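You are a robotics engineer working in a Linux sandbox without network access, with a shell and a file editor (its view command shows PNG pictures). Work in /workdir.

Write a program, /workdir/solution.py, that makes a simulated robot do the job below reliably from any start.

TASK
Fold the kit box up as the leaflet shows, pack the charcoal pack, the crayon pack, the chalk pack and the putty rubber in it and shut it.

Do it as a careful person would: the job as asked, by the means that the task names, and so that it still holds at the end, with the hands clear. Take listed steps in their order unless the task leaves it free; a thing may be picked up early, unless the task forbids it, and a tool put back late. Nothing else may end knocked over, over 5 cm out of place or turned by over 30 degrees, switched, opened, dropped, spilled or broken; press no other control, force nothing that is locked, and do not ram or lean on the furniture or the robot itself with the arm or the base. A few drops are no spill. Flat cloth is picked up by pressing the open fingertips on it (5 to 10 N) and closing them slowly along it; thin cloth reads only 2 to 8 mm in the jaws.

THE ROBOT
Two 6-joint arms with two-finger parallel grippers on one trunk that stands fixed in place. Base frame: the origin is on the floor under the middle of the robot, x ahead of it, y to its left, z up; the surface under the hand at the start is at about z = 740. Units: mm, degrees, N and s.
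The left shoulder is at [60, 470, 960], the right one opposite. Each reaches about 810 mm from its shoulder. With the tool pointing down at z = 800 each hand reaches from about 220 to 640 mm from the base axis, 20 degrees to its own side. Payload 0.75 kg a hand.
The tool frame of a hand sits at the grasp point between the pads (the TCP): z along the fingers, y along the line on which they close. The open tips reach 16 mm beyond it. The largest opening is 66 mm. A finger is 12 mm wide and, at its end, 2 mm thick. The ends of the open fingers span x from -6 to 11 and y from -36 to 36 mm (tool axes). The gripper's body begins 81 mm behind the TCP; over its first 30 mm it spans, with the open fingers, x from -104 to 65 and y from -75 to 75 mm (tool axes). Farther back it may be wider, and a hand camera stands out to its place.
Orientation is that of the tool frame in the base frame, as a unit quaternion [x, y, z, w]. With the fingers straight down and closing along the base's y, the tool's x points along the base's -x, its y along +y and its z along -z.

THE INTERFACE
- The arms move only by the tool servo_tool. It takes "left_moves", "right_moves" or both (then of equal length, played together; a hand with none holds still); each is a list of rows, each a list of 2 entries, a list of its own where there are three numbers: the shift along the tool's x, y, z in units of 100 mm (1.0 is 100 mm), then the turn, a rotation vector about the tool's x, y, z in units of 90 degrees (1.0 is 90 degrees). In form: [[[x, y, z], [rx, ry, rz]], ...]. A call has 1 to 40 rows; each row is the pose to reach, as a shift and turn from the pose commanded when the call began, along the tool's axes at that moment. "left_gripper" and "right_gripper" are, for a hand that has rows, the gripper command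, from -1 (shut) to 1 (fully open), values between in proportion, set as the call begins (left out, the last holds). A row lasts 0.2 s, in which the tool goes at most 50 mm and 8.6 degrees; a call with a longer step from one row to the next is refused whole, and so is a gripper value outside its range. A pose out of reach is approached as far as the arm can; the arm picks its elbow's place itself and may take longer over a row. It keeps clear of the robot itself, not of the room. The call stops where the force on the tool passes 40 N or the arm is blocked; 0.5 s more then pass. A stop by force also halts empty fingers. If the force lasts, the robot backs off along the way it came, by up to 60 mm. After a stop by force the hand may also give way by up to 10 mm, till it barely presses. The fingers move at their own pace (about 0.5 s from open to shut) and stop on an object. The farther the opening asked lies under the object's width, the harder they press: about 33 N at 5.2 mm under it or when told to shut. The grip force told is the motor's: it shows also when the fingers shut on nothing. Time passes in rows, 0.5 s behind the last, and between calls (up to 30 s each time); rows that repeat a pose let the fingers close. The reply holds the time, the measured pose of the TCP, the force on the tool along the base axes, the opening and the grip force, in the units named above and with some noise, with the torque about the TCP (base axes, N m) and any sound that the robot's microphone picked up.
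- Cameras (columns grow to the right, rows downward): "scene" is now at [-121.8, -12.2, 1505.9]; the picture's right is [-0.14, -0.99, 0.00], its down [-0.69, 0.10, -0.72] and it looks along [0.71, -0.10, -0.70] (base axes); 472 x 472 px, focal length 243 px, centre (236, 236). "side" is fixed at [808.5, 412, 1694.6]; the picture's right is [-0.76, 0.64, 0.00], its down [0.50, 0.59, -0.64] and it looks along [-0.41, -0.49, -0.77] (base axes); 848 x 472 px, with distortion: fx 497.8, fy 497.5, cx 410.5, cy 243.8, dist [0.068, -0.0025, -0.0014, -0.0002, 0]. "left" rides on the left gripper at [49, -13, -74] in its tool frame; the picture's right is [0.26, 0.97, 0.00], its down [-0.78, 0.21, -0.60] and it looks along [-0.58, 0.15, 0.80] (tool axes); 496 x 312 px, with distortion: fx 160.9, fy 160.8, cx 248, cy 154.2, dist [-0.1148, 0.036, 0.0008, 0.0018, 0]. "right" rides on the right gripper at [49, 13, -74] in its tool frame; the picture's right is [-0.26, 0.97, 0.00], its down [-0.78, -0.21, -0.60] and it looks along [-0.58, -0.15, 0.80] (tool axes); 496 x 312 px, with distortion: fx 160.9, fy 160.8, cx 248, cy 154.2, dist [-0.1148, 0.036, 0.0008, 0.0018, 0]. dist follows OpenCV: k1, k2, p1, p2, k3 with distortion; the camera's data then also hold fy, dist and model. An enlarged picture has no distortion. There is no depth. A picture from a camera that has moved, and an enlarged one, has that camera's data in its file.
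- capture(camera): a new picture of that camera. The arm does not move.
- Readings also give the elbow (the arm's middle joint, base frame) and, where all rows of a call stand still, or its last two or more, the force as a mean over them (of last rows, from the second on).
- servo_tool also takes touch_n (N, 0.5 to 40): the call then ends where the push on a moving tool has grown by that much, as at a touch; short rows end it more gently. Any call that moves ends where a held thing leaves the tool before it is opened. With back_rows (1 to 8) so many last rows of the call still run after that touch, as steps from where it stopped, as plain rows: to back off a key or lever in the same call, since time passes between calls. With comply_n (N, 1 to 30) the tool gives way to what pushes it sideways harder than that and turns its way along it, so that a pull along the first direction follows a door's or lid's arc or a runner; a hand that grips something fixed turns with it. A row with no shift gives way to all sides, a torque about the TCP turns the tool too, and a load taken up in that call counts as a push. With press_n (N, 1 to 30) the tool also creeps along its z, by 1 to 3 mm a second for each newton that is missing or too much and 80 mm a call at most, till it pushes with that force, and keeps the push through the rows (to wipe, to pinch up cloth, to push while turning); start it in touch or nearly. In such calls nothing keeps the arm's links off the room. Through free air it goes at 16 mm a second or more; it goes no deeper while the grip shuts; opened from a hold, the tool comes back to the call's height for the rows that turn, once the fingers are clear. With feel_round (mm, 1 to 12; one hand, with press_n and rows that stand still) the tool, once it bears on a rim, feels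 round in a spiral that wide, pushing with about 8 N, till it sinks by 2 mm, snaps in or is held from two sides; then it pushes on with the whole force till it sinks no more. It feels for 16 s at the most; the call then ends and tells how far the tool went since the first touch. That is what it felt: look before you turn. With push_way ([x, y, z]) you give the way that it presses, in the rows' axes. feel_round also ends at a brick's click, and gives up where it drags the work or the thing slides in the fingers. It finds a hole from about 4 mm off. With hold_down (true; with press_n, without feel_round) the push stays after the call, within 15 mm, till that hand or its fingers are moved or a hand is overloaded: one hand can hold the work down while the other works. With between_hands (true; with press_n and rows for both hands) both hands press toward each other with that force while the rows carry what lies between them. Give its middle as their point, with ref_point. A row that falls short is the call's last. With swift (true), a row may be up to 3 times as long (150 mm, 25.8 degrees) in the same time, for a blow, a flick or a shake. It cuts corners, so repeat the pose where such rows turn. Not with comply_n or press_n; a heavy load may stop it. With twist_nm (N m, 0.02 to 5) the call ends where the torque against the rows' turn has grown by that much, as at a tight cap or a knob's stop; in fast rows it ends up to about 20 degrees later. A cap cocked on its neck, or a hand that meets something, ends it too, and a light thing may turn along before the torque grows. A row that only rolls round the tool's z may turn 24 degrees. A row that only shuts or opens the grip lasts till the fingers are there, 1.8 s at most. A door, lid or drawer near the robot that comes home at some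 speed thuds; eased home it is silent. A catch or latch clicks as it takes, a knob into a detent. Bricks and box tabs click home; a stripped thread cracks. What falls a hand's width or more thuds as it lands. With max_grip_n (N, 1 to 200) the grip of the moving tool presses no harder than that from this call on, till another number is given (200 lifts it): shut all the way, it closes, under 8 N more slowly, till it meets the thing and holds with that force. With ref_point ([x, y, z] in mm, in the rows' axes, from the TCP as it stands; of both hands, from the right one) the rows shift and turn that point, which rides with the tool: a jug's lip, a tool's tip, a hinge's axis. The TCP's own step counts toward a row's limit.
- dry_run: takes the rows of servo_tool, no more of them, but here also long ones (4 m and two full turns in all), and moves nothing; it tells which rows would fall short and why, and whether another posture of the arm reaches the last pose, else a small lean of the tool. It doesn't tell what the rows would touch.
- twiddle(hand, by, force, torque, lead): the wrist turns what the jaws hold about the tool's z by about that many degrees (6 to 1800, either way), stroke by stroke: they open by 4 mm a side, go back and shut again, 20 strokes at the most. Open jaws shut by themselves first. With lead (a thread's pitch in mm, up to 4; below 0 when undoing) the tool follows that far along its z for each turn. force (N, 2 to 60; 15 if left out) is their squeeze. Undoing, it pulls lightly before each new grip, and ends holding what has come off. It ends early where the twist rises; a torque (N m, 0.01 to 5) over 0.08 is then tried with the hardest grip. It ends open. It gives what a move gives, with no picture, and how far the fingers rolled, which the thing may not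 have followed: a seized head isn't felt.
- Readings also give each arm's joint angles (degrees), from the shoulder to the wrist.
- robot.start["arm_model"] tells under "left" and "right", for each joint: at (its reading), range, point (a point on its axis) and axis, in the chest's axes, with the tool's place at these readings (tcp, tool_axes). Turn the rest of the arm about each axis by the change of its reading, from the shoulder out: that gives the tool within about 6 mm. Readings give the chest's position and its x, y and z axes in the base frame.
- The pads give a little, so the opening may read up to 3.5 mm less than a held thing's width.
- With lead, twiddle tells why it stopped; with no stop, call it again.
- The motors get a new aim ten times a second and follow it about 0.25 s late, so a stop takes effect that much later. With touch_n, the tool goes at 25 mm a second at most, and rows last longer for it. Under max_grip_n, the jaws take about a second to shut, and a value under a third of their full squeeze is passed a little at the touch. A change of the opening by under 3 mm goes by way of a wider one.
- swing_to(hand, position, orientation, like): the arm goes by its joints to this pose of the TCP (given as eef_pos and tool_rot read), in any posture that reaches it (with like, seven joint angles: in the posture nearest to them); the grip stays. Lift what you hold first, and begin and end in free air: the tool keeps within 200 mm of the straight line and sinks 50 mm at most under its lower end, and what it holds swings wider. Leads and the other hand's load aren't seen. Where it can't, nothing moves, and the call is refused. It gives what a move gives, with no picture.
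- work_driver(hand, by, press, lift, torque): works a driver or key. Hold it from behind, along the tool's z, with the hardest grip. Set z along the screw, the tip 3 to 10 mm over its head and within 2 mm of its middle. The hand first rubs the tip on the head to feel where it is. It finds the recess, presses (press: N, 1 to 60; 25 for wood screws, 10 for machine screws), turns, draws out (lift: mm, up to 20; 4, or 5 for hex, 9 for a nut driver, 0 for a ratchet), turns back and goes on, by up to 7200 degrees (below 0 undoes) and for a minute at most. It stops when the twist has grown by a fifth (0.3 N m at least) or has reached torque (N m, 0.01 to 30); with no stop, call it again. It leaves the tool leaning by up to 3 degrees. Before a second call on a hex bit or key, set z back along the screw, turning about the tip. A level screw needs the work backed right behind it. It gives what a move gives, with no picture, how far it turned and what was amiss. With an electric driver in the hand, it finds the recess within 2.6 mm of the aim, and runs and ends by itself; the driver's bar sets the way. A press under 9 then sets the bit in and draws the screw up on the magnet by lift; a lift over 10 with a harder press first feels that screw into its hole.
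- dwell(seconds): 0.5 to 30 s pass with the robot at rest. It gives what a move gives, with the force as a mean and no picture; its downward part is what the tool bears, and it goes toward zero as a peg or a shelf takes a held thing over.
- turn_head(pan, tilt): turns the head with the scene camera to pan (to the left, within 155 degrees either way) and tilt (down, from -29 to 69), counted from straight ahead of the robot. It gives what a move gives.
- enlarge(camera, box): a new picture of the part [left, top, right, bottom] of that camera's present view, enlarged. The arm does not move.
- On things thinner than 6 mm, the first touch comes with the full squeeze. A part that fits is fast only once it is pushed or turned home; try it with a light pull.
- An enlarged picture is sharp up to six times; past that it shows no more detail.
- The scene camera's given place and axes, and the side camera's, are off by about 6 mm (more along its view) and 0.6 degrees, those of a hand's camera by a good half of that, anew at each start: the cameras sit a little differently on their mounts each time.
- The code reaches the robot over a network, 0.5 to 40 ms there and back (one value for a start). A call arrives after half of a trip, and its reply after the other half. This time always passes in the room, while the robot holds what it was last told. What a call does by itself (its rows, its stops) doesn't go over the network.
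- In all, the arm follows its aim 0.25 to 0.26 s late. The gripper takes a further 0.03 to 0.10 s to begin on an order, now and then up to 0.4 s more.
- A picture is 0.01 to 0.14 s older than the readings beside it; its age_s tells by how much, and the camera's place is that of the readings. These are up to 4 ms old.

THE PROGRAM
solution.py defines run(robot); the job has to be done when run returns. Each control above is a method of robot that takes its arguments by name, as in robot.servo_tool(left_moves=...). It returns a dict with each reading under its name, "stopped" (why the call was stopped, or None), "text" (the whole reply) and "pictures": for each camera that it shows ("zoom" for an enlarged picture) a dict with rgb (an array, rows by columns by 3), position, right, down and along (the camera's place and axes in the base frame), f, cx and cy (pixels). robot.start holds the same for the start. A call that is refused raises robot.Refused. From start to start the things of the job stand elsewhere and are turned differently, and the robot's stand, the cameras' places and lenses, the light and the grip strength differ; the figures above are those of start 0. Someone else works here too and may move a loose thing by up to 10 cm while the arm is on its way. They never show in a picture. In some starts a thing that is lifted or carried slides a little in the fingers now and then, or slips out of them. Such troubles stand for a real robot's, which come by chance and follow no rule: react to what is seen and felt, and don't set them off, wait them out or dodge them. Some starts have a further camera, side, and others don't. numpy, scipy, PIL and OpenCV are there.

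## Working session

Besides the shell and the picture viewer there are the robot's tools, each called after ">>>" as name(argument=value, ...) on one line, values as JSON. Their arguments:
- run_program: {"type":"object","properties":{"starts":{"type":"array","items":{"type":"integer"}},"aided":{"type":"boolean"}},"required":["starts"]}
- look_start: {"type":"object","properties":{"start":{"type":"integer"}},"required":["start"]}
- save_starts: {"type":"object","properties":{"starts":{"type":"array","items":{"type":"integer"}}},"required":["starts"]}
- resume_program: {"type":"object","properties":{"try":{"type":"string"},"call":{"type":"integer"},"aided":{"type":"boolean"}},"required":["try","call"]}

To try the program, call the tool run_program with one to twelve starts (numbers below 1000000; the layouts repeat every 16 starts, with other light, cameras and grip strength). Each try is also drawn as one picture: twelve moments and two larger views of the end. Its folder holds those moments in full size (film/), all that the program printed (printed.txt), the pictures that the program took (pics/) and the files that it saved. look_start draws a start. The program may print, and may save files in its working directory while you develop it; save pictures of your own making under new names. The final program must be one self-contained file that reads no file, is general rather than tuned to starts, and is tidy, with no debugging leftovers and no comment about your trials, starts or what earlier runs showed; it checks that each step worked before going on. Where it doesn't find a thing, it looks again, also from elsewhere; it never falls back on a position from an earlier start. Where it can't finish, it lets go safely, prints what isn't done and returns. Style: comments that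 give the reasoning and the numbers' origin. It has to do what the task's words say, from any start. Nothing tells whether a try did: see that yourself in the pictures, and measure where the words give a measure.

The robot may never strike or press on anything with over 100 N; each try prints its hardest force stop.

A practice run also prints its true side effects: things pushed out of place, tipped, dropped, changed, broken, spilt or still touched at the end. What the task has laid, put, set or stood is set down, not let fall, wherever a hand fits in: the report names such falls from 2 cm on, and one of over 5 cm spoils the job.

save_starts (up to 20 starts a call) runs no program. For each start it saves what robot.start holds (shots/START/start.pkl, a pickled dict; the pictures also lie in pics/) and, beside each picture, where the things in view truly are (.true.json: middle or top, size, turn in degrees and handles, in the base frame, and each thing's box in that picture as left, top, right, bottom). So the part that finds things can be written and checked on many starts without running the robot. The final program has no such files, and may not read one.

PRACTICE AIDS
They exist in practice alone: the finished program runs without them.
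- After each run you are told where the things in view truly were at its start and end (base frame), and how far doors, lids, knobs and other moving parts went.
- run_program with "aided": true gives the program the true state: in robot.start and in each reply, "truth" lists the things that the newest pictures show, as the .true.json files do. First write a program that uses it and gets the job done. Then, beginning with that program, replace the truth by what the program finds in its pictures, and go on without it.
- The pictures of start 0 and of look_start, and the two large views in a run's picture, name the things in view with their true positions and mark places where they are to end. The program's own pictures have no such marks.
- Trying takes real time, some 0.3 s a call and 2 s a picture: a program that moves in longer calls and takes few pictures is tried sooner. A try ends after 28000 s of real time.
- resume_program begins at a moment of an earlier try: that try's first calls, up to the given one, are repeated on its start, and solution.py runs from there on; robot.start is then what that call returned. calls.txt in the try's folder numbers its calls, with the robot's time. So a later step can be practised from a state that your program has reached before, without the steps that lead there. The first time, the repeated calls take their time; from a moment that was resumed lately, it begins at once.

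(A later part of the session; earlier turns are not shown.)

```bash
cd /workdir; cat src/a_geom.py src/b_card.py
```

```text
"""Folds the kit box, packs the four packs in it and shuts it.

Lengths are in mm, angles in degrees, forces in N.  Positions are true ones in the base frame; the arms' readings
are corrected by a calibration that is made on the flat blank at the beginning.
"""
from collections import namedtuple
from copy import copy
from itertools import product

import cv2
import numpy as np
from scipy.optimize import least_squares
from scipy.spatial.transform import Rotation

TABLE = 740.
UP = np.array([0., 0., 1.])


class Trouble(Exception):
    """A step did not go as planned.  The hands withdraw and the step is planned anew from a fresh look."""


def unit(v):
    v = np.asarray(v, float)
    return v / np.linalg.norm(v)


def sind(a):
    return np.sin(np.radians(a))


def cosd(a):
    return np.cos(np.radians(a))


def wrap(a, period=360.):
    return (a + period / 2) % period - period / 2


def turn(vector):
    """Rotation matrix of a rotation vector in degrees."""
    return Rotation.from_rotvec(np.radians(vector)).as_matrix()


def turn_of(R):
    return np.degrees(Rotation.from_matrix(R).as_rotvec())


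def about_y(a):
    c, s = cosd(a), sind(a)
    return np.array([[c, 0, s], [0, 1, 0], [-s, 0, c]])


def about_z(a):
    c, s = cosd(a), sind(a)
    return np.array([[c, -s, 0], [s, c, 0], [0, 0, 1]])


def tool_frame(z, y):
    """Tool orientation with the fingers along z, closing as nearly along y as they can."""
    z = unit(z)
    y = unit(y - np.dot(y, z) * z)
    return np.column_stack([np.cross(y, z), y, z])


# ---------------------------------------------------------------------------------------------------- the arms
# Link lengths and joint ranges (less a little) are those of robot.start["arm_model"]; the wrist is kept off its
# straight, singular posture.  "side" is +1 for the left arm and -1 for the right one, whose rolling joints count
# the other way round.
UPPER_ARM = np.array([59.55, 0., 300.])
FOREARM = 300.
WRIST_TO_TCP = 199.7
JOINT_RANGE = np.array([[-172, 172], [-102, 68], [4, 176], [-150, 150], [10, 122], [-168, 168.]])
STIFFNESS = np.array([8., 5.2, 7.5, 1.8, 3.4, 1.])   # N m per degree by which a joint trails its command


def shoulder(side):
    return np.array([60., 470. * side, 960.])


def arm_chain(side, q):
    """TCP, tool orientation, and each joint's axis and a point on it."""
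    A = about_z(-side * q[0])
    B = A @ about_y(q[1])
    C = B @ about_y(q[2])
    D = C @ about_z(-side * q[3])
    R = D @ about_y(q[4]) @ about_z(-side * q[5])
    s = shoulder(side)
    elbow = s + B @ UPPER_ARM
    wrist = elbow + FOREARM * C[:, 2]
    axes = np.array([-side * UP, A[:, 1], A[:, 1], -side * C[:, 2], D[:, 1], -side * R[:, 2]])
    return wrist + WRIST_TO_TCP * R[:, 2], R, axes, np.array([s, s, elbow, wrist, wrist, wrist])


def arm_joints(side, p, R):
    """Joint angles for a pose with the wrist bent down, and their margin to the ends of range and reach."""
    w = p - WRIST_TO_TCP * R[:, 2] - shoulder(side)
    upper, kink = np.linalg.norm(UPPER_ARM), np.degrees(np.arctan2(UPPER_ARM[0], UPPER_ARM[2]))
    reach = np.linalg.norm(w)
    bend = np.degrees(np.arccos(np.clip((reach ** 2 - upper ** 2 - FOREARM ** 2) / (2 * upper * FOREARM), -1, 1)))
    pan = np.degrees(np.arctan2(w[1], w[0]))
    lift = np.degrees(np.arctan2(np.hypot(w[0], w[1]), w[2])
                      - np.arctan2(FOREARM * sind(bend), upper + FOREARM * cosd(bend)))
    M = (about_z(pan) @ about_y(lift + bend)).T @ R
    q = np.r_[-side * pan, lift - kink, bend + kink, np.degrees(
        [-side * np.arctan2(M[1, 2], M[0, 2]), np.arccos(np.clip(M[2, 2], -1, 1)),
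         -side * np.arctan2(M[2, 1], -M[2, 0])])]
    # The last 10 mm of reach leave the elbow nearly straight; 3 mm of reach count as a degree.
    return q, min(np.min(q - JOINT_RANGE[:, 0]), np.min(JOINT_RANGE[:, 1] - q), (596 - reach) / 3)


def joint_load(side, q):
    """Degrees by which gravity pulls each joint off its command, and half the play that its friction leaves.

    The factors (degrees per metre of lever) were fitted to readings against commands in free air.
    """
    _, R, axes, at = arm_chain(side, q)
    elbow, wrist = at[2], at[3]
    hand = wrist + 100 * R[:, 2]

    def lever(i, point):
        d = point - at[i]
        return (axes[i, 1] * d[0] - axes[i, 0] * d[1]) / 1000

    sag = np.array([0, .32 * lever(1, elbow) + 1.23 * lever(1, wrist) + 1.46 * lever(1, hand),
                    .28 * lever(2, wrist) + 1.07 * lever(2, hand), 4.3 * lever(3, hand), 2.1 * lever(4, hand), 0])
    return sag, np.array([.16, .28 + 1.7 * abs(lever(1, hand)), .42, .17, .28, .18])


def fingertip(y=0.):
    """Middle of a fingertip's end in the tool frame; y is half the opening, signed for the finger meant."""
    return np.array([2.5, y, 16.])


FINGER = ((2, 10, 6), (4, -8, 12), (8, -35, 19), (12, -65, 25))     # spheres: outward of the pad, along z, radius


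def hand_spheres(side, p, R, opening):
    """Centres and radii of spheres that cover the gripper (the interface gives its size) and the forearm."""
    y = opening / 2
    parts = np.array([[0, s * (y + d), z, r] for s in (1, -1) for d, z, r in FINGER]
                     + [[0, 50, -100, 27], [0, -50, -100, 27], [0, 0, -108, 38], [48, 0, -82, 22], [-76, 0, -108, 32],
                        [-42, 0, -118, 30], [0, 0, -155, 42], [0, 0, -200, 40]], float)
    at = arm_chain(side, arm_joints(side, p, R)[0])[3]
    forearm = [at[3] + (at[2] - at[3]) * k for k in (.2, .4, .6, .8, 1)]
    return np.vstack([p + parts[:, :3] @ R.T, forearm]), np.r_[parts[:, 3], [38] * 5]


def gap_between(a, b):
    return np.min(np.linalg.norm(a[0][:, None] - b[0], axis=2) - a[1][:, None] - b[1])


# ---------------------------------------------------------------------------------------------------- the blank
# Box axes: the origin lies on the table under the middle of the base, v runs toward the lid, u across.
# The outlines were measured on pictures of the flat blank.
HALF = 1.5                                           # half the card's thickness


def mirrored(outline):
    return [(-u, v) for u, v in outline[::-1]]


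def both_halves(outline):
    return outline + mirrored(outline)


SIDE = [(96.5, -98.5), (149.6, -98.5), (149.6, 98.5), (96.5, 98.5)]
BACK_EAR = [(100.2, 98.2), (147.9, 98.2), (147.9, 138.2), (137.9, 157.9), (100.2, 157.9)]
FRONT_EAR = [(u, -v) for u, v in BACK_EAR[::-1]]
WING = [(91.9, 160), (102, 162.1), (110.3, 168.2), (119.4, 178.1), (127.7, 191.3), (137, 208.7), (137, 323.5),
        (91.9, 340.5)]
# name: (panel that it hangs on, a point of its crease, way from the crease to its free edge, outline)
PANELS = {
    'base': (None, None, None, both_halves([(96.5, -101.5), (96.5, 101.5)])),
    'side+': ('base', (96.5, 0), (1, 0), SIDE),
    'side-': ('base', (-96.5, 0), (-1, 0), mirrored(SIDE)),
    'front ear+': ('side+', (124, -98.2), (0, -1), FRONT_EAR),
    'front ear-': ('side-', (-124, -98.2), (0, -1), mirrored(FRONT_EAR)),
    'back ear+': ('side+', (124, 98.2), (0, 1), BACK_EAR),
    'back ear-': ('side-', (-124, 98.2), (0, 1), mirrored(BACK_EAR)),
    'front': ('base', (0, -101.5), (0, -1), both_halves([(97.9, -154.6), (97.9, -101.5)])),
    'top': ('front', (0, -154.6), (0, -1), both_halves([(93.7, -161.4), (93.7, -154.6)])),
    'inner': ('top', (0, -161.4), (0, -1), both_halves(
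        [(34.6, -213), (36.8, -216), (68.4, -216), (70.3, -213), (90.5, -213), (93.7, -161.4)])),
    'back': ('base', (0, 101.5), (0, 1), both_halves([(96.5, 101.5), (96.5, 154.6)])),
    'lid': ('back', (0, 154.6), (0, 1), both_halves([(91.9, 154.6), (91.9, 347.6)])),
    'wing+': ('lid', (91.9, 266), (1, 0), WING),
    'wing-': ('lid', (-91.9, 266), (-1, 0), mirrored(WING)),
    'flap': ('lid', (0, 347.6), (0, 1), both_halves([(86.5, 347.6), (75.5, 392.6)])),
}
NAMES = list(PANELS)
CREASES = NAMES[1:]


def edge_points():
    """Points every 5 mm round all panels: their panel's number, flat position and outward direction."""
    found = []
    for i, (_, _, _, outline) in enumerate(PANELS.values()):
        corners = np.array(outline, float)
        for a, b in zip(corners, np.roll(corners, -1, 0)):
            count, along = int(np.linalg.norm(b - a) / 5), unit(b - a)
            found += [[i, *(a + (b - a) * (j + .5) / count), 0, along[1], -along[0], 0] for j in range(count)]
    found = np.array(found)
    return found[:, 0].astype(int), found[:, 1:4], found[:, 4:]


def half_planes(outline):
    hull = cv2.convexHull(np.float32(outline))[:, 0].astype(float)
    along = np.roll(hull, -1, 0) - hull
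    outward = np.c_[along[:, 1], -along[:, 0]] / np.linalg.norm(along, axis=1)[:, None]
    return outward, np.sum(outward * hull, 1)


def hangs_on(name, crease):
    return name is not None and (name == crease or hangs_on(PANELS[name][0], crease))


EDGE_PANEL, EDGE_POINT, EDGE_OUTWARD = edge_points()
BOUNDS = [half_planes(panel[3]) for panel in PANELS.values()]
MOVED_BY = np.array([[hangs_on(name, crease) for crease in CREASES] for name in NAMES])


class Box:
    """The blank at some place with its creases at some angles (0 flat, 90 as in the shut box)."""

    def __init__(self, x, y, yaw, angles):
        self.origin, self.yaw, self.axes = np.array([x, y, TABLE]), yaw, about_z(yaw)
        self.angles = {name: angles.get(name, 0.) for name in CREASES}
        # For each panel, rotation and shift from flat box coordinates to the base frame.
        self.frames = {'base': (self.axes, self.origin + HALF * UP)}
        for name in CREASES:
            parent, point, (du, dv), _ = PANELS[name]
            fold, point = turn(np.array([dv, -du, 0]) * self.angles[name]), np.r_[point, 0.]
            R, t = self.frames[parent]
            self.frames[name] = R @ fold, t + R @ (point - fold @ point)

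    def but(self, angles):
        return Box(*self.origin[:2], self.yaw, {**self.angles, **angles})

    def at(self, u, v, z=0.):
        return self.origin + self.axes @ [u, v, z]

    def way(self, u, v, z=0.):
        return self.axes @ [u, v, z]

    def local(self, point):
        return (point - self.origin) @ self.axes

    def on(self, name, u, v, z=0.):
        """Where the point of a panel now is that lies at (u, v), z over the card's middle, in the flat blank."""
        R, t = self.frames[name]
        return t + R @ [u, v, z]

    def crease(self, name):
        """A point of the crease, the way in which the panel runs when flat, and the way in which it folds."""
        parent, point, way, _ = PANELS[name]
        R = self.frames[parent][0]
        return self.on(parent, *point), R @ np.r_[way, 0.], R[:, 2]

    def edges(self):
        """The edge points with their outward directions and their panels' normals."""
        R = np.array([frame[0] for frame in self.frames.values()])[EDGE_PANEL]
        t = np.array([frame[1] for frame in self.frames.values()])[EDGE_PANEL]
        return np.einsum('nij,nj->ni', R, EDGE_POINT) + t, np.einsum('nij,nj->ni', R, EDGE_OUTWARD), R[:, :, 2]

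    def first_hit(self, eye, rays):
        """For each ray, the multiple of its length at which it first meets a panel (infinite if it meets none)."""
        nearest = np.full(len(rays), np.inf)
        for (R, t), (outward, limit) in zip(self.frames.values(), BOUNDS):
            start, ways = (eye - t) @ R, rays @ R
            far = -start[2] / np.where(np.abs(ways[:, 2]) < 1e-9, 1e-9, ways[:, 2])
            inside = np.all((start[:2] + far[:, None] * ways[:, :2]) @ outward.T < limit, 1)
            nearest = np.where(inside & (far > 0), np.minimum(nearest, far), nearest)
        return nearest

    def clearance(self, spheres, ignore=()):
        """Least gap between spheres and the card."""
        centres, radii = spheres
        gaps = [np.inf]
        for (name, (R, t)), (outward, limit) in zip(self.frames.items(), BOUNDS):
            if name not in ignore:
                flat = (centres - t) @ R
                beside = np.maximum(np.max(flat[:, :2] @ outward.T - limit, 1), 0)
                gaps.append(np.min(np.hypot(beside, flat[:, 2]) - radii - HALF))
        return min(gaps)
```

```bash
cd /workdir; cat src/d_move.py src/e_job.py
```

```text
# ---------------------------------------------------------------------------------------------------- moving
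OPEN = 66.
# A true pose of the TCP, with the force that the hand is to exert there.
Pose = namedtuple('Pose', 'p R push', defaults=[np.zeros(3)])


def tip_at(point, R, y=0., push=(0., 0., 0.)):
    """The pose that brings a fingertip (see fingertip) to a point."""
    return Pose(point - R @ fingertip(y), R, np.array(push, float))


def shifted(pose, by):
    """The pose moved by a vector, exerting no force."""
    return Pose(pose.p + by, pose.R)


def between(a, b, share):
    return Pose(a.p + share * (b.p - a.p), a.R @ turn(share * turn_of(a.R.T @ b.R)), a.push + share * (b.push - a.push))


def in_rows(start, way, shift, rotation):
    """Fills in a way (lists of one pose a hand) so that no row shifts or turns more than this, or adds over 6 N."""
    rows = [start]
    for station in way:
        pairs = list(zip(rows[-1], station))
        count = int(np.ceil(max(max(1, np.linalg.norm(b.p - a.p) / shift, np.linalg.norm(b.push - a.push) / 6,
                                    np.linalg.norm(turn_of(a.R.T @ b.R)) / rotation) for a, b in pairs)))
        rows += [[between(a, b, (i + 1) / count) for a, b in pairs] for i in range(count)]
    return rows[1:]


class Hand:
    """One arm: what is read of it, where it is meant to be, and the command that brings it there."""

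    def __init__(self, name, known):
        self.name, self.side, self.known = name, 1 if name == 'left' else -1, known
        self.opening = OPEN
        self.play = np.zeros(6)          # which side of its friction band each joint was last driven to, -1 to 1

    def note(self, reply):
        self.read = arm_joints(self.side, np.array(reply[self.name + '_eef_pos'], float),
                               Rotation.from_quat(reply[self.name + '_tool_rot']).as_matrix())[0]
        self.width = reply[self.name + '_width']
        self.force = np.array(reply[self.name + '_ft_force'], float)

    @property
    def zero(self):
        return self.known.state[ARM_AT[self.name]:][:6]

    @property
    def now(self):
        return Pose(*arm_chain(self.side, true_joints(self.side, self.read, self.zero))[:2])

    def restart(self):
        """Takes the arm's command to be where it stands, as at the start or after a stop."""
        self.aim, self.joints, self.play = self.now, self.read, np.zeros(6)
        self.sent = Pose(*arm_chain(self.side, self.read - joint_load(self.side, self.read)[0])[:2])
        self.adrift = True

    def command(self, pose):
        """The command for a true pose, ahead of it by what gravity, friction and the push take off the soft joints."""
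        q = arm_joints(self.side, pose.p, pose.R)[0]
        _, _, axes, at = arm_chain(self.side, q)
        sag, friction = joint_load(self.side, q)
        q = q - self.zero - FLEX * sag
        self.play = np.clip(self.play + (q - self.joints) / .15, -1, 1)
        self.aim, self.joints = pose, q
        torque = np.sum(axes * np.cross(pose.p - at, pose.push), 1) / 1000
        return Pose(*arm_chain(self.side, q - sag + self.play * friction + torque / STIFFNESS)[:2])

    def margin(self, pose):
        return arm_joints(self.side, pose.p, pose.R)[1]

    def spheres(self, pose=None, opening=None):
        pose = pose or self.now
        return hand_spheres(self.side, pose.p, pose.R, self.opening if opening is None else opening)


class Rig:
    """Both arms, and what they must keep clear of."""

    def __init__(self, robot):
        self.robot, self.known = robot, Estimate()
        self.hands = Hand('left', self.known), Hand('right', self.known)
        self.leaflet = None              # a point of its foot, and the way from there into it
        self.box_found = False
        for hand in self.hands:
            hand.note(robot.start)
            hand.restart()

    def call(self, control, **arguments):
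        reply = getattr(self.robot, control)(**arguments)
        if 'left_eef_pos' in reply:
            for hand in self.hands:
                hand.note(reply)
        return reply

    def other(self, hand):
        return self.hands[hand is self.hands[0]]

    def move(self, hand, way, opening=None, step=20., **options):
        """Moves a hand along straight lines through the poses, by step mm a row, and returns the last reply."""
        if opening is not None:
            hand.opening = opening
            options[hand.name + '_gripper'] = float(np.clip(2 * opening / OPEN - 1, -1, 1))
        return self.move_together([hand], [[pose] for pose in way], step, **options)

    def move_together(self, hands, way, step=20., **options):
        """Like move, but each station of the way holds a pose for each of the hands."""
        poses = in_rows([hand.aim for hand in hands], way, step, 7.5)
        for i, hand in enumerate(hands):
            if min(hand.margin(row[i]) for row in poses) < min(-2, hand.margin(hand.aim) - 1):
                raise Trouble('a pose is out of reach')
        commands = in_rows([hand.sent for hand in hands], [[hand.command(pose) for hand, pose in zip(hands, row)]
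                                                           for row in poses], 49, 8.5)     # the limits for a row
        for first in range(0, len(commands), 40):
            part = commands[first:first + 40]
            for i, hand in enumerate(hands):
                p, R, _ = hand.sent
                options[hand.name + '_moves'] = [
                    [((row[i].p - p) @ R / 100).tolist(), (turn_of(R.T @ row[i].R) / 90).tolist()] for row in part]
            reply = self.call('servo_tool', **options)
            for hand, pose in zip(hands, part[-1]):
                hand.sent = pose
            if reply['stopped'] or 'as far as the arm can' in reply['text']:
                for hand in hands:
                    hand.restart()
                raise Trouble(reply['stopped'] or 'a pose was not reached')
        return reply

    def grip(self, hand, opening, force=200):
        return self.move(hand, [hand.aim] * 4, opening, max_grip_n=force)

    def wait(self, seconds):
        return self.call('dwell', seconds=float(seconds))

    def clearance(self, hand, pose, opening=None, box=None, ignore=()):
        """Least gap from a hand at this pose to the card, the other arm, the robot's plate and the leaflet."""
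        spheres = centres, radii = hand.spheres(pose, opening)
        # The plate that carries the arms ends at x = 185 and z = 838; a pressing command lies 30 mm below the hand.
        gaps = [gap_between(spheres, self.other(hand).spheres()),
                np.min(np.maximum(centres[:, 0] - 185, centres[:, 2] - 868) - radii)]
        if self.box_found:
            gaps.append((box or self.known.box).clearance(spheres, ignore))
        if self.leaflet is not None:
            # It is 420 mm wide and 300 mm high, and leans back by about a quarter of its height.
            foot, into = self.leaflet
            off = centres - foot
            gaps.append(np.min(np.max([.25 * off[:, 2] - off @ into, off[:, 2] - 300,
                                       np.abs(off @ np.cross(UP, into)) - 220], 0) - radii))
        return min(gaps)

    def route(self, hand, goal, height, opening):
        """Poses to the goal, evenly by the joints, at this height over the table at least, and their clearance."""
        stations = [hand.aim] + [shifted(pose, max(0, TABLE + height - pose.p[2]) * UP) for pose in (hand.aim, goal)]
        joints = [arm_joints(hand.side, pose.p, pose.R)[0] for pose in stations + [goal]]
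        for q in joints[1:3]:
            q[2] = max(q[2], 36)         # a raised pose may be out of reach; the elbow stays bent all the same
            q[:] = np.clip(q, *JOINT_RANGE.T)
        poses = []
        for a, b in zip(joints, joints[1:]):
            fine = [Pose(*arm_chain(hand.side, a + (b - a) * k)[:2]) for k in np.linspace(0, 1, 9)]
            count = int(np.ceil(8 * max(max(np.linalg.norm(d.p - c.p) / 42, np.linalg.norm(turn_of(c.R.T @ d.R)) / 7.4)
                                        for c, d in zip(fine, fine[1:])) - .05))
            poses += [Pose(*arm_chain(hand.side, a + (b - a) * (i + 1) / count)[:2]) for i in range(count)]
        poses[-1:] = [goal]
        return poses, min(min(self.clearance(hand, pose, opening), pose.p[2] - TABLE - 30) for pose in poses[::2])

    def travel(self, hand, goal, opening=None, height=0):
        """Goes through free air to a pose, by the lowest way that is clear."""
        wide = max(hand.opening, opening or 0)
        need = min(20, *(min(self.clearance(hand, pose, wide), pose.p[2] - TABLE - 30) for pose in (hand.aim, goal))) - 3
        for over in (height, 130, 190, 260, 330):
            poses, clear = self.route(hand, goal, max(over, height), wide)
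            if clear >= need:
                break
        else:
            raise Trouble('no clear way for the %s hand' % hand.name)
        self.move(hand, poses, opening, step=45)
        if hand.adrift and self.clearance(hand, goal) > 40 and goal.p[2] > TABLE + 100:
            self.anchor(hand)

    def anchor(self, hand):
        """Rows are relative to the last command, so an unknown one is replaced here by an absolute one."""
        try:
            self.call('swing_to', hand=hand.name, position=hand.sent.p.tolist(),
                      orientation=Rotation.from_matrix(hand.sent.R).as_quat().tolist(),
                      like=np.insert(hand.read, 2, 0).tolist())
            hand.adrift = False
        except self.robot.Refused:
            pass

    def park(self, hand):
        """Beside the table's middle and high up, where the hand hides nothing from the scene camera."""
        goal = Pose(np.array([280., 520. * hand.side, 1020.]), tool_frame(-UP, np.array([0., 1., 0.])))
        if hand.adrift or np.linalg.norm(hand.aim.p - goal.p) > 20:
            self.travel(hand, goal)


# ---------------------------------------------------------------------------------------------------- folding
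CARD_TOP = 2 * HALF
ROCK = 10.
TILT = 45.                                           # tilted by 52 degrees, the gripper's rail would touch the table


def span(width, inset, angle, tilt):
    """The opening at which the outer finger holds a panel's edge at this angle.  Its face leans out by 4 degrees."""
    up_finger = width * sind(angle - tilt) - inset * sind(tilt)
    return inset * cosd(tilt) + width * cosd(angle - tilt) + HALF * sind(angle - tilt) - .07 * max(up_finger, 0)


def held_angle(width, inset, opening, tilt):
    """The reverse of span."""
    angles = np.arange(tilt, tilt + 150.)
    return np.interp(-opening, [-span(width, inset, angle, tilt) for angle in angles], angles)


class Folder(Watcher):

    def best(self, plans, ignore=()):
        """Of plans (hand, poses, opening, cost, ...), the one with most room to joint limits and obstacles."""
        def worth(plan):
            hand, poses, opening, cost = plan[:4]
            margin = min(hand.margin(pose) for pose in poses)
            if margin < 0:
                return margin - 100
            return min(margin, 14) + min(25, *(self.clearance(hand, pose, opening, ignore=ignore) for pose in poses)) - cost
        scored = [worth(plan) for plan in plans]
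        if max(scored) < -20:
            raise Trouble('no hand can get there')
        return plans[int(np.argmax(scored))]

    def drag(self, x, y, yaw):
        """Slides the box to a place under one shut hand at each end; fingers hold better on card than card on table."""
        box = self.known.box
        goal = Box(x, y, box.yaw + wrap(yaw - box.yaw), box.angles)
        stages = [Box(*(box.origin + (goal.origin - box.origin) * k)[:2], box.yaw + (goal.yaw - box.yaw) * k, box.angles)
                  for k in np.linspace(0, 1, 4)]
        ways = []
        for hand in self.hands:
            at_front = hand.side * box.way(0, -1)[1] > 0
            plans = []
            for (u, v), heading, lean in product(product((-50, 0, 50), (-130, -60) if at_front else (200, 300)),
                                                 (90, -90), (0, 15, 30)):
                points = [b.at(u, v, CARD_TOP) for b in stages]
                away = unit((points[0] + points[-1] - 2 * shoulder(hand.side)) * [1, 1, 0])
                R = tool_frame(away * sind(lean) - UP * cosd(lean), about_z(heading) @ away)
                plans.append((hand, [tip_at(point, about_z(b.yaw - stages[1].yaw) @ R) for point, b in zip(points, stages)],
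                              0, lean / 10 + abs(u) / 25 + (v in (-60, 200))))
            ways.append(self.best(plans, ignore=NAMES)[1])
            self.travel(hand, shifted(ways[-1][0], 60 * UP), 0)
        way = list(zip(*ways))
        self.move_together(self.hands, [[shifted(pose, 8 * UP) for pose in way[0]], way[0]], step=15)
        pulls = [unit(b.p - a.p + 1e-6) * min(1, np.linalg.norm(b.p - a.p) / 10) for a, b in zip(way[0], way[-1])]
        self.move_together(self.hands, [[pose._replace(push=-15 * UP) for pose in way[0]]])
        for h in self.hands: self.trace(h, 'pressed')
        self.move_together(self.hands, [[pose._replace(push=6 * pull - 15 * UP) for pose, pull in zip(row, pulls)]
                                        for row in way], step=14)
        for h in self.hands: self.trace(h, 'dragged', [], h.side < 0)
        self.move_together(self.hands, [[shifted(pose, lift * UP) for pose in way[-1]] for lift in (0, 60)])
        self.known.place_box(*goal.origin[:2], goal.yaw, 15)

    def bend(self, name, width, spots, wanted):
        """Bends a panel up with one hand, till it stays at the wanted angle.

        The inner fingertip holds the neighbouring panel down, "inset" mm from the crease, and the outer finger takes
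        the free edge along as the tool tilts about that tip.  Each pass leaves the edge higher, so that the next can
        reach farther in; the last closes the panel like a book.
        """
        box = self.known.box
        point, out, _ = box.crease(name)
        along, angle = np.cross(UP, out), box.angles[name]

        def poser(spot, flip, lean):
            def pose(inset, tilt, opening, force=0., rock=0.):
                R = tool_frame(out * sind(tilt) - UP * cosd(tilt), flip * (out * cosd(tilt) + UP * sind(tilt)))
                return tip_at(point + spot * along - inset * out + HALF * UP, R @ about_y(lean + rock), -flip * opening / 2,
                              -force * (UP + .25 * sind(tilt) * out))
            return pose

        hand, _, _, _, pose = self.best(
            [(hand, [pose(7, 0, OPEN, 0, ROCK), pose(7, 0, OPEN, 0, -ROCK), pose(7, TILT, 50), pose(32, TILT, 10)], 50,
              abs(lean) / 4 + abs(spot - spots[0]) / 20, pose)
             for hand, spot, flip, lean in product(self.hands, spots, (1, -1), (0, 12, -12))
             for pose in [poser(spot, flip, lean)]], ignore=(name, PANELS[name][0]))
        self.park(self.other(hand))
        inset = np.clip(60 - width * cosd(angle), 7, 32)
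        self.travel(hand, shifted(pose(inset, 0, OPEN), 75 * UP), OPEN)
        for _ in range(6):
            flat = angle < 6
            inset = np.clip(60 - width * cosd(angle), 7, 32)
            last = inset > 27
            # On a flat panel the outer tip has to get below the card's top, so the tool starts tilted back a little.
            tilt = -2.3 if flat else 0
            self.move(hand, [shifted(pose(inset, tilt, OPEN), 7 * UP), pose(inset, tilt, OPEN), pose(inset, tilt, OPEN, 19)], step=12)
            if flat:
                self.move(hand, [pose(inset, tilt, inset + width - 1, 19)] * 3, inset + width - 6, max_grip_n=9)
                self.trace(hand, 'closed D %.1f' % inset, name)
                tilt = 32
                self.move(hand, [pose(inset, tilt, hand.width - 2, 19)])
            else:
                goal = span(width, inset, 117, TILT)
                opening = span(width, inset, angle, 0)
                for i in range(10):
                    opening = max(goal, opening - 7)
                    self.move(hand, [pose(inset, 0, opening + 1, 19, ROCK * (-1) ** i)] * 2, opening, max_grip_n=11)
                    self.trace(hand, 'rock %.1f' % opening, name)
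                    if hand.width < goal + 4:
                        break
                    opening = hand.width
                tilt = TILT
                self.move(hand, [pose(inset, 0, hand.width, 19), pose(inset, tilt, hand.width, 19)])
                self.trace(hand, 'tilted D %.0f' % inset, name, True)
                if last:
                    end = max(0, span(width, inset, (wanted + 5) / .63, tilt) - 1)
                    for opening in np.linspace(hand.width, end, 5)[1:]:
                        self.move(hand, [pose(inset, tilt, opening, 19)], opening, max_grip_n=18)
                        self.trace(hand, 'closing %.1f' % opening, name)
            held = 38 if flat else held_angle(width, inset, hand.width, tilt)
            self.wait(9 if last else 3)
            self.trace(hand, 'held %.0f' % held, name, True)
            angle = max(angle, .63 * held - 5 if last else .55 * held - 6)
            if hand.width < 48:
                tilt = 0
                self.move(hand, [pose(inset, tilt, hand.width, 15)])
            self.move(hand, [pose(inset, tilt, hand.width, 8)])
            for opening in np.linspace(hand.width, OPEN, int((OPEN - hand.width) / 22) + 2)[1:]:
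                self.move(hand, [pose(inset, tilt, opening, 8)], opening, max_grip_n=200)
            if last:
                break
            self.move(hand, [shifted(pose(inset, tilt, OPEN), 3 * UP), shifted(pose(inset, 0, OPEN), 7 * UP)])
            self.trace(hand, 'rest est %.0f' % angle, name, True)
        self.move(hand, [shifted(hand.aim, 0), shifted(hand.aim, 60 * unit(UP - hand.aim.R[:, 2]))])
        self.known.set_crease(name, angle, 15)
        self.known.place_box(*self.known.state[BOX_AT:CREASE_AT], 6)
        return hand
```

```bash
cd /workdir; cat src/c_see.py src/c2_find.py src/d2_look.py
```

```text
# ---------------------------------------------------------------------------------------------------- seeing
# One vector holds all that is estimated from pictures.  For each arm: six joint zeros, then shift and turn of its
# camera on the gripper.  Then shift and turn of the scene camera, x, y and yaw of the box, and its crease angles.
ARM_AT = {'left': 0, 'right': 12}
SCENE_AT, BOX_AT, CREASE_AT = 24, 30, 33
# Spreads to begin with, from the errors that the interface names; the wrist's zeros are the least sure.
SPREAD = np.r_[[1.2, 1.2, 1.2, 3, 2, 3, 4, 4, 4, .2, .2, .2] * 2, [5] * 3, [.5] * 3, 10, 10, 3, [.3] * len(CREASES)]
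FLEX = np.array([0, 0, .4, 0, 0, 0])                 # what the links bend, as a share of the joints' sag
CARD_OVER_TABLE = .39                                # the card's warmth less the blue table's, in any light


def true_joints(side, q, zero):
    return q + zero + FLEX * joint_load(side, q)[0]


def sample(image, uv):
    grid = np.float32(np.clip(uv, -9, 9999).reshape(len(uv), -1, 2))
    return cv2.remap(image, grid[..., 0], grid[..., 1], cv2.INTER_LINEAR).reshape(uv.shape[:-1] + image.shape[2:])


class View:
    """A picture, freed of distortion, with its camera as the robot tells it."""

    def __init__(self, camera, picture, joints, spheres):
        self.camera, self.joints, self.spheres = camera, joints, spheres
        self.rgb, self.f = picture['rgb'], picture['f']
        self.centre = np.array([picture['cx'], picture['cy']]) - .5
        if 'dist' in picture:
            lens = np.array([[self.f, 0, self.centre[0]], [0, picture['fy'], self.centre[1]], [0, 0, 1]])
            border = np.array([60, 30])              # straightening a wide lens spreads the picture
            self.centre = self.centre + border
            plain = np.array([[self.f, 0, self.centre[0]], [0, self.f, self.centre[1]], [0, 0, 1]])
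            size = tuple(int(n) for n in np.array(self.rgb.shape[1::-1]) + 2 * border)
            maps = cv2.initUndistortRectifyMap(lens, np.array(picture['dist'], float), None, plain, size, cv2.CV_32FC1)
            self.rgb = cv2.remap(self.rgb, *maps, cv2.INTER_LINEAR)
        self.size = np.array(self.rgb.shape[1::-1])
        left, _, right = np.linalg.svd(np.column_stack([picture['right'], picture['down'], picture['along']]))
        self.told = np.array(picture['position'], float), left @ right
        smooth = cv2.GaussianBlur(np.float32(self.rgb), (0, 0), .6)
        red, green, blue = cv2.split(smooth)
        self.warmth = (red - blue) / (red + blue + 16)
        self.green = (2 * green - red - blue) / (2 * green + red + blue + 32)
        self.light = np.log(smooth.mean(2) + 8)
        # The colour cast differs between cameras, so the card's warmth is taken from the table's middle in the picture.
        spots = np.array(list(product(range(230, 570, 8), range(-400, 400, 8), [TABLE])))
        warm = sample(self.warmth, self.pixels(self.told, spots))
        self.card = np.percentile(warm[warm > .13], 60) if np.sum(warm > .13) > 30 else .27

    def pose(self, state):
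        """The camera's true place and axes according to a state."""
        eye, axes = self.told
        if self.camera == 'scene':
            return eye + state[SCENE_AT:SCENE_AT + 3], turn(state[SCENE_AT + 3:SCENE_AT + 6]) @ axes
        arm, side = state[ARM_AT[self.camera]:][:12], 1 if self.camera == 'left' else -1
        p0, R0 = arm_chain(side, self.joints)[:2]
        p, R = arm_chain(side, true_joints(side, self.joints, arm[:6]))[:2]
        return p + R @ ((eye - p0) @ R0 + arm[6:9]), R @ turn(arm[9:]) @ R0.T @ axes

    def moved(self, joints, spheres):
        """This hand camera's view as it would be from other joint readings, for planning (the picture is the old one)."""
        side, view = 1 if self.camera == 'left' else -1, copy(self)
        (p0, R0), (p, R) = arm_chain(side, self.joints)[:2], arm_chain(side, joints)[:2]
        view.joints, view.spheres = joints, spheres
        view.told = p + R @ R0.T @ (self.told[0] - p0), R @ R0.T @ self.told[1]
        return view

    def unknowns(self):
        return range(SCENE_AT, BOX_AT) if self.camera == 'scene' else range(ARM_AT[self.camera], ARM_AT[self.camera] + 12)

    def pixels(self, pose, points):
        seen = (points - pose[0]) @ pose[1]
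        return self.centre + self.f * seen[..., :2] / np.maximum(seen[..., 2:], 1e-3)

    def rays(self, pose, pixels):
        """Rays through pixels, scaled to a depth of 1 mm."""
        return np.c_[(pixels - self.centre) / self.f, np.ones(len(pixels))] @ pose[1].T

    def hidden(self, pose, points):
        """Which points the arms may hide."""
        centres, radii = self.spheres[0] - pose[0], self.spheres[1]
        apart = np.linalg.norm(centres, axis=1)
        sight = points - pose[0]
        far = np.linalg.norm(sight, axis=1)[:, None]
        along = sight @ centres.T / far
        return np.any((apart > 1.3 * radii) & (along > 0) & (along < far) & (apart ** 2 - along ** 2 < radii ** 2), 1)


def box_of(state):
    return Box(*state[BOX_AT:CREASE_AT], dict(zip(CREASES, state[CREASE_AT:])))


class Outline:
    """The box's edge points that a view should show, each with the line of pixels across it."""

    def __init__(self, view, pose, box):
        points, outward, normal = box.edges()
        depth = (points - pose[0]) @ pose[1][:, 2]
        middle = view.pixels(pose, points)
        along = view.pixels(pose, points + np.cross(normal, outward)) - middle
        across = np.c_[along[:, 1], -along[:, 0]] / np.maximum(np.linalg.norm(along, axis=1), 1e-6)[:, None]
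        across *= np.sign(np.sum(across * (view.pixels(pose, points + outward) - middle), 1) + 1e-9)[:, None]
        # Of the card's two faces, the one that lies farther out in the picture makes the outline.
        thick = np.sum(across * (view.pixels(pose, points + HALF * normal) - middle), 1)
        face = np.where(thick > 0, HALF, -HALF)
        pixel = middle + np.abs(thick)[:, None] * across
        keep = np.nonzero((depth > 25) & np.all((pixel > 3) & (pixel < view.size - 4), 1)
                          & ~view.hidden(pose, points))[0]
        step = np.clip(5 * view.f / depth[keep], 3, 8)[:, None] * across[keep]
        own, near, far = (box.first_hit(pose[0], view.rays(pose, p)) - depth[keep]
                          for p in (middle[keep] - .3 * step, pixel[keep] + .4 * step, pixel[keep] + step))
        free = (own > -12) & (np.minimum(near, far) > 12) & (np.isinf(near) == np.isinf(far))
        self.index = i = keep[free]
        self.on_table = np.isinf(far[free])
        self.face, self.pixel, self.across, self.found = face[i], pixel[i], across[i], pixel[i]
        self.cut = np.where(np.sum(outward[i] * (pose[0] - points[i]), 1) > 0, 2 * np.abs(thick[i]), 0)

    def evidence(self, view, offsets):
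        """How much the picture looks like the edge at each of these half-pixel offsets across it."""
        steps = np.arange(offsets[0] - 4, offsets[-1] + 4.1, .5)
        line = self.pixel[:, None] + steps[None, :, None] * self.across[:, None]
        warmth, light = sample(view.warmth, line), sample(view.light, line)
        k = np.arange(len(offsets)) + 8

        def mean(profile, first, last):
            total = np.c_[np.zeros(len(profile)), np.cumsum(profile, 1)]
            return (total[:, k + last + 1] - total[:, k + first]) / (last - first + 1)

        # Card inside and blue table outside; the robot is neither, but grey.
        inside, outside = mean(warmth, -8, -3) - view.card, mean(warmth, 3, 8) - view.card
        fits = (inside > -.14) & (outside < -.8 * CARD_OVER_TABLE) & (mean(light, 3, 8) > np.log(24))
        against_table = np.where(fits, (mean(warmth, -3, -1) - mean(warmth, 1, 3)) / CARD_OVER_TABLE, 0)
        return np.where(self.on_table[:, None], against_table, 0)

    def match(self, view, reach):
        """Looks for each edge point within reach pixels, and keeps those that are found."""
        self.wanted = self.index
        if not len(self.index):
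            return
        offsets = np.arange(-reach, reach + .1, .5)
        score = self.evidence(view, offsets)
        best = np.argmax(score * (1 - .4 * (offsets / reach) ** 2), 1)
        rows, j = np.arange(len(best)), np.clip(best, 1, len(offsets) - 2)
        a, b, c = score[rows, j - 1], score[rows, j], score[rows, j + 1]
        shift = offsets[j] + .5 * np.clip(.5 * (a - c) / np.minimum(a - 2 * b + c, -1e-6), -1, 1)
        good = (j == best) & (b > .12)
        self.found = self.pixel + shift[:, None] * self.across
        self.keep(good)

    def keep(self, which):
        self.index, self.face, self.across, self.found = (
            values[which] for values in (self.index, self.face, self.across, self.found))


def equations(view, outline, state, scale):
    """Normal equations for the state from one view, and the misses in pixels.  Misses beyond scale count little."""
    pose, box = view.pose(state), box_of(state)
    points, _, normal = box.edges()
    points = points[outline.index] + outline.face[:, None] * normal[outline.index]
    miss = np.sum(outline.across * (view.pixels(pose, points) - outline.found), 1)
    seen = (points - pose[0]) @ pose[1]
    # Change of the miss per mm that the point moves.
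    slope = (np.c_[outline.across, -np.sum(outline.across * seen[:, :2], 1) / seen[:, 2]]
             * (view.f / seen[:, 2:])) @ pose[1].T
    by_camera = -np.c_[slope, np.radians(np.cross(points - pose[0], slope))]
    J = np.zeros((len(miss), len(state)))
    for i in view.unknowns():
        moved = view.pose(state + .01 * (np.arange(len(state)) == i))
        J[:, i] = by_camera @ np.r_[moved[0] - pose[0], turn_of(moved[1] @ pose[1].T)] / .01
    J[:, BOX_AT:CREASE_AT] = np.c_[slope[:, :2], np.radians(np.cross(points - box.origin, slope)[:, 2])]
    for i, name in enumerate(CREASES):
        point, out, up = box.crease(name)
        J[:, CREASE_AT + i] = (np.radians(np.cross(points - point, slope) @ np.cross(out, up))
                               * MOVED_BY[EDGE_PANEL[outline.index], i])
    weight = 1 / (1 + (miss / scale) ** 2) ** 2 / (1.5 * scale) ** 2
    # Each picture has a small pose error of its own (play in the joints), which no number of edge points averages out.
    own = np.array([.3] * 3 + [.02] * 3 if view.camera == 'scene' else [.7] * 3 + [.15] * 3)
    shared = J.T @ (weight[:, None] * by_camera)
    takes = shared @ np.linalg.inv(by_camera.T @ (weight[:, None] * by_camera) + np.diag(own ** -2))
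    return (J.T @ (weight[:, None] * J) - takes @ shared.T,
            J.T @ (weight * miss) - takes @ (by_camera.T @ (weight * miss)), miss)


class Estimate:
    """The state with its covariance; each look at the box corrects both (an iterated Kalman update)."""

    def __init__(self):
        self.state, self.cov = np.zeros(len(SPREAD)), np.diag(SPREAD ** 2)

    @property
    def box(self):
        return box_of(self.state)

    def suppose(self, index, value, spread):
        """Forgets what was known of one unknown."""
        self.cov[index], self.cov[:, index] = 0, 0
        self.state[index], self.cov[index, index] = value, spread ** 2

    def place_box(self, x, y, yaw, spread=10.):
        for i, (value, s) in enumerate(((x, spread), (y, spread), (yaw, spread / 3))):
            self.suppose(BOX_AT + i, value, s)

    def set_crease(self, name, angle, spread=10.):
        self.suppose(CREASE_AT + CREASES.index(name), angle, spread)

    def promise(self, view):
        """The information that a view is expected to give.  Edges before card show less well than before the table."""
        outline = Outline(view, view.pose(self.state), self.box)
        outline.keep(outline.on_table | (outline.index % 4 == 0))
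        return equations(view, outline, self.state, 1.5)[0]

    def fit(self, views, reaches):
        """State and covariance that fit the views, and for each view the edge points wanted and those that fit."""
        state, known = self.state.copy(), np.linalg.inv(self.cov)
        for reach in reaches:
            outlines = [Outline(view, view.pose(state), box_of(state)) for view in views]
            for view, outline in zip(views, outlines):
                outline.match(view, reach)
            for scale in (max(reach / 2.5, 1), max(reach / 5, .8)):
                parts = [equations(view, outline, state, scale) for view, outline in zip(views, outlines)]
                information = known + sum(part[0] for part in parts)
                state -= np.linalg.solve(information, known @ (state - self.state) + sum(part[1] for part in parts))
        return state, np.linalg.inv(information), [
            (outline.wanted, outline.index[np.abs(part[2]) < 1.8]) for outline, part in zip(outlines, parts)]


# ---------------------------------------------------------------------------------------------------- finding
CELL = 4.                                            # mm per cell of the table's map
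MAP_X, MAP_Y = np.arange(60, 900, CELL), np.arange(-800, 800, CELL)


def table_map(view, pose):
    """Warmth (less the card's), greenness and lightness of the picture, laid on the table's plane."""
    spots = np.dstack([*np.meshgrid(MAP_X, MAP_Y, indexing='ij'), np.full((len(MAP_X), len(MAP_Y)), TABLE)])
    pixels = view.pixels(pose, spots)
    return sample(view.warmth, pixels) - view.card, sample(view.green, pixels), sample(view.light, pixels)


def find_box(view, pose, box, yaws):
    """Position and yaw at which the box's shadow, as cast from the camera, best covers the card in the picture."""
    warmth, green, light = table_map(view, pose)
    table = warmth < -.8 * CARD_OVER_TABLE
    card = (np.abs(warmth) < .1) & (np.abs(green - .01) < .06) & (light > np.median(light[table]) - .5)
    half = int(430 / CELL)
    votes = cv2.copyMakeBorder(np.float32(card) - np.float32(table), *[half] * 4, cv2.BORDER_CONSTANT)
    best = -np.inf, None
    for yaw in yaws:
        shape, trial = np.zeros((2 * half + 1,) * 2, np.uint8), Box(*box.origin[:2], yaw, box.angles)
        for name, (_, _, _, outline) in PANELS.items():
            rays = np.array([trial.on(name, *corner) for corner in outline]) - pose[0]
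            corners = (pose[0] + rays * (TABLE - pose[0][2]) / rays[:, 2:] - trial.origin)[:, 1::-1] / CELL + half
            cv2.fillPoly(shape, [np.int32(np.round(corners * 16))], 1, shift=4)
        # Card counts inside the shape, table in a band round it.
        score = cv2.matchTemplate(votes, np.float32(2. * shape - cv2.dilate(shape, np.ones((15, 15)))), cv2.TM_CCORR)
        i, j = np.unravel_index(np.argmax(score), score.shape)
        best = max(best, (score[i, j] / shape.sum(), (MAP_X[i], MAP_Y[j], yaw)), key=lambda found: found[0])
    return best


def find_leaflet(view, pose):
    """Middle of the leaflet's foot and the way into it: the near border of the pale patch behind the work."""
    warmth, green, light = table_map(view, pose)
    table = warmth < -.8 * CARD_OVER_TABLE
    pale = (warmth > -.27) & (warmth < -.08) & (np.abs(green) < .05) & (light > np.median(light[table]))
    pale &= (MAP_X > 480)[:, None] & (np.abs(MAP_Y) < 480)
    pale = cv2.morphologyEx(np.uint8(pale), cv2.MORPH_OPEN, np.ones((4, 4)))
    pale = cv2.morphologyEx(pale, cv2.MORPH_CLOSE, np.ones((9, 9)))
    near = np.where(pale.any(0), MAP_X[pale.argmax(0)], np.inf)
    columns = np.nonzero(near < 780)[0]
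    best = np.zeros(0, int)
    for a, b in product(columns[::4], repeat=2):
        if 80 < MAP_Y[b] - MAP_Y[a] < 420 and abs(near[b] - near[a]) < .5 * (MAP_Y[b] - MAP_Y[a]):
            off = near[columns] - near[a] - (near[b] - near[a]) * (columns - a) / (b - a)
            if np.sum(np.abs(off) < 7) > len(best) and np.mean(off < -15) < .1:
                best = columns[np.abs(off) < 7]
    if len(best) < 150 / CELL:
        return None
    slope, x = np.polyfit(MAP_Y[best], near[best], 1)
    y = np.mean(np.percentile(MAP_Y[best], [3, 97]))
    return np.array([x + slope * y, y, TABLE]), unit([1, -slope, 0])


# ---------------------------------------------------------------------------------------------------- looking
class Watcher(Rig):
    """Keeps the estimate of the box and of the arms' calibration up to date."""

    def __init__(self, robot):
        super().__init__(robot)
        self.dice = np.random.default_rng(0)
        self.last_view = {hand.name: self.view_of(hand.name, robot.start['pictures'][hand.name]) for hand in self.hands}

    def view_of(self, camera, picture):
        spheres = [np.concatenate(part) for part in zip(*(hand.spheres() for hand in self.hands))]
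        return View(camera, picture, None if camera == 'scene' else self.hands[camera == 'right'].read, spheres)

    def picture(self, camera):
        self.last_view[camera] = self.view_of(camera, self.call('capture', camera=camera)['pictures'][camera])
        return self.last_view[camera]

    def close_up(self, points):
        """An enlarged scene picture of the part that holds these points."""
        whole = self.last_view['scene']
        pixels = whole.pixels(whole.pose(self.known.state), points)
        half = min(np.ptp(pixels, axis=0).max() / 2 + 6, whole.size.min() / 2)
        middle = np.clip((pixels.min(0) + pixels.max(0)) / 2, half, whole.size - half)
        reply = self.call('enlarge', camera='scene', box=[int(n) for n in np.r_[middle - half, middle + half]])
        return self.view_of('scene', reply['pictures']['zoom'])

    def viewpoints(self, hand, targets, count):
        """Poses, drawn at random, from which the hand's camera looks at one of the targets."""
        view = self.last_view[hand.name]
        p, R = arm_chain(hand.side, view.joints)[:2]
        eye, axes = (view.told[0] - p) @ R, R.T @ view.told[1]
        poses = []
        for _ in range(40 * count):
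            R = turn(np.r_[self.dice.normal(0, 17, 2), 0]) @ about_z(self.dice.uniform(0, 360)) @ about_y(170)
            # The fingers fill the picture's lower middle, so the target is put above them.
            sight = axes @ unit([self.dice.uniform(-.3, .3), -.15, 1]) * self.dice.uniform(190, 290)
            pose = Pose(targets[self.dice.integers(len(targets))] - R @ (eye + sight), R)
            if pose.p[2] > TABLE + 85 and hand.margin(pose) > 6 and self.clearance(hand, pose) > 45:
                poses.append(pose)
                if len(poses) == count:
                    break
        return poses

    def survey(self, hand, targets, count):
        """Takes hand camera pictures from where they tell most about what is not known yet."""
        information, views = np.linalg.inv(self.known.cov), []
        options = []
        for pose in self.viewpoints(hand, targets, 14 + 4 * count):
            joints = arm_joints(hand.side, pose.p, pose.R)[0]
            view = self.last_view[hand.name].moved(joints - hand.zero, [np.concatenate(part) for part in zip(
                hand.spheres(pose), self.other(hand).spheres())])
            options.append((pose, joints, self.known.promise(view)))
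        while options and len(views) < count:
            worth = [np.linalg.slogdet(information + gain)[1] - np.abs(joints - hand.joints).max() / 150
                     for _, joints, gain in options]
            pose, _, gain = options.pop(int(np.argmax(worth)))
            information = information + gain
            self.travel(hand, pose, height=85)
            views.append(self.picture(hand.name))
        return views

    def update(self, views, reaches):
        """Corrects the estimate by the views, if most of the outline against the table is where the fit puts it."""
        state, cov, outlines = self.known.fit(views, reaches)
        wanted, fitting = (sum(len(pair[i]) for pair in outlines) for i in (0, 1))
        if fitting < max(30, .35 * wanted):
            return False
        self.known.state, self.known.cov = state, cov
        return True

    def overview(self):
        """Finds the box anywhere on the table, with the arms out of the way."""
        for hand in self.hands:
            self.park(hand)
        for tilt in (55, 45, 65):
            self.call('turn_head', pan=0, tilt=tilt)
            view = self.picture('scene')
            pose, box = view.pose(self.known.state), self.known.box
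            yaws = box.yaw + np.arange(-48, 49, 3) if self.box_found else np.arange(-180, 180, 3)
            cover, place = find_box(view, pose, box, yaws)
            if cover > .6:
                self.known.place_box(*place)
                self.box_found = True
                self.leaflet = self.leaflet or find_leaflet(view, pose)
                return view
        raise Trouble('the box is not to be seen')

    def calibrate(self):
        """The flat blank is a known pattern: views of it give the joints' zeros and the cameras' places."""
        self.overview()
        box = self.known.box
        views = [self.close_up(box.edges()[0])]
        for hand in self.hands:
            views += self.survey(hand, [box.at(u, v) for u in (-70, 70) for v in (-120, 0, 150, 300)], 6)
            self.park(hand)
        if not self.update(views, (40, 30, 20, 12, 8, 5, 3)):
            raise Trouble('the pictures do not fit the blank')
```

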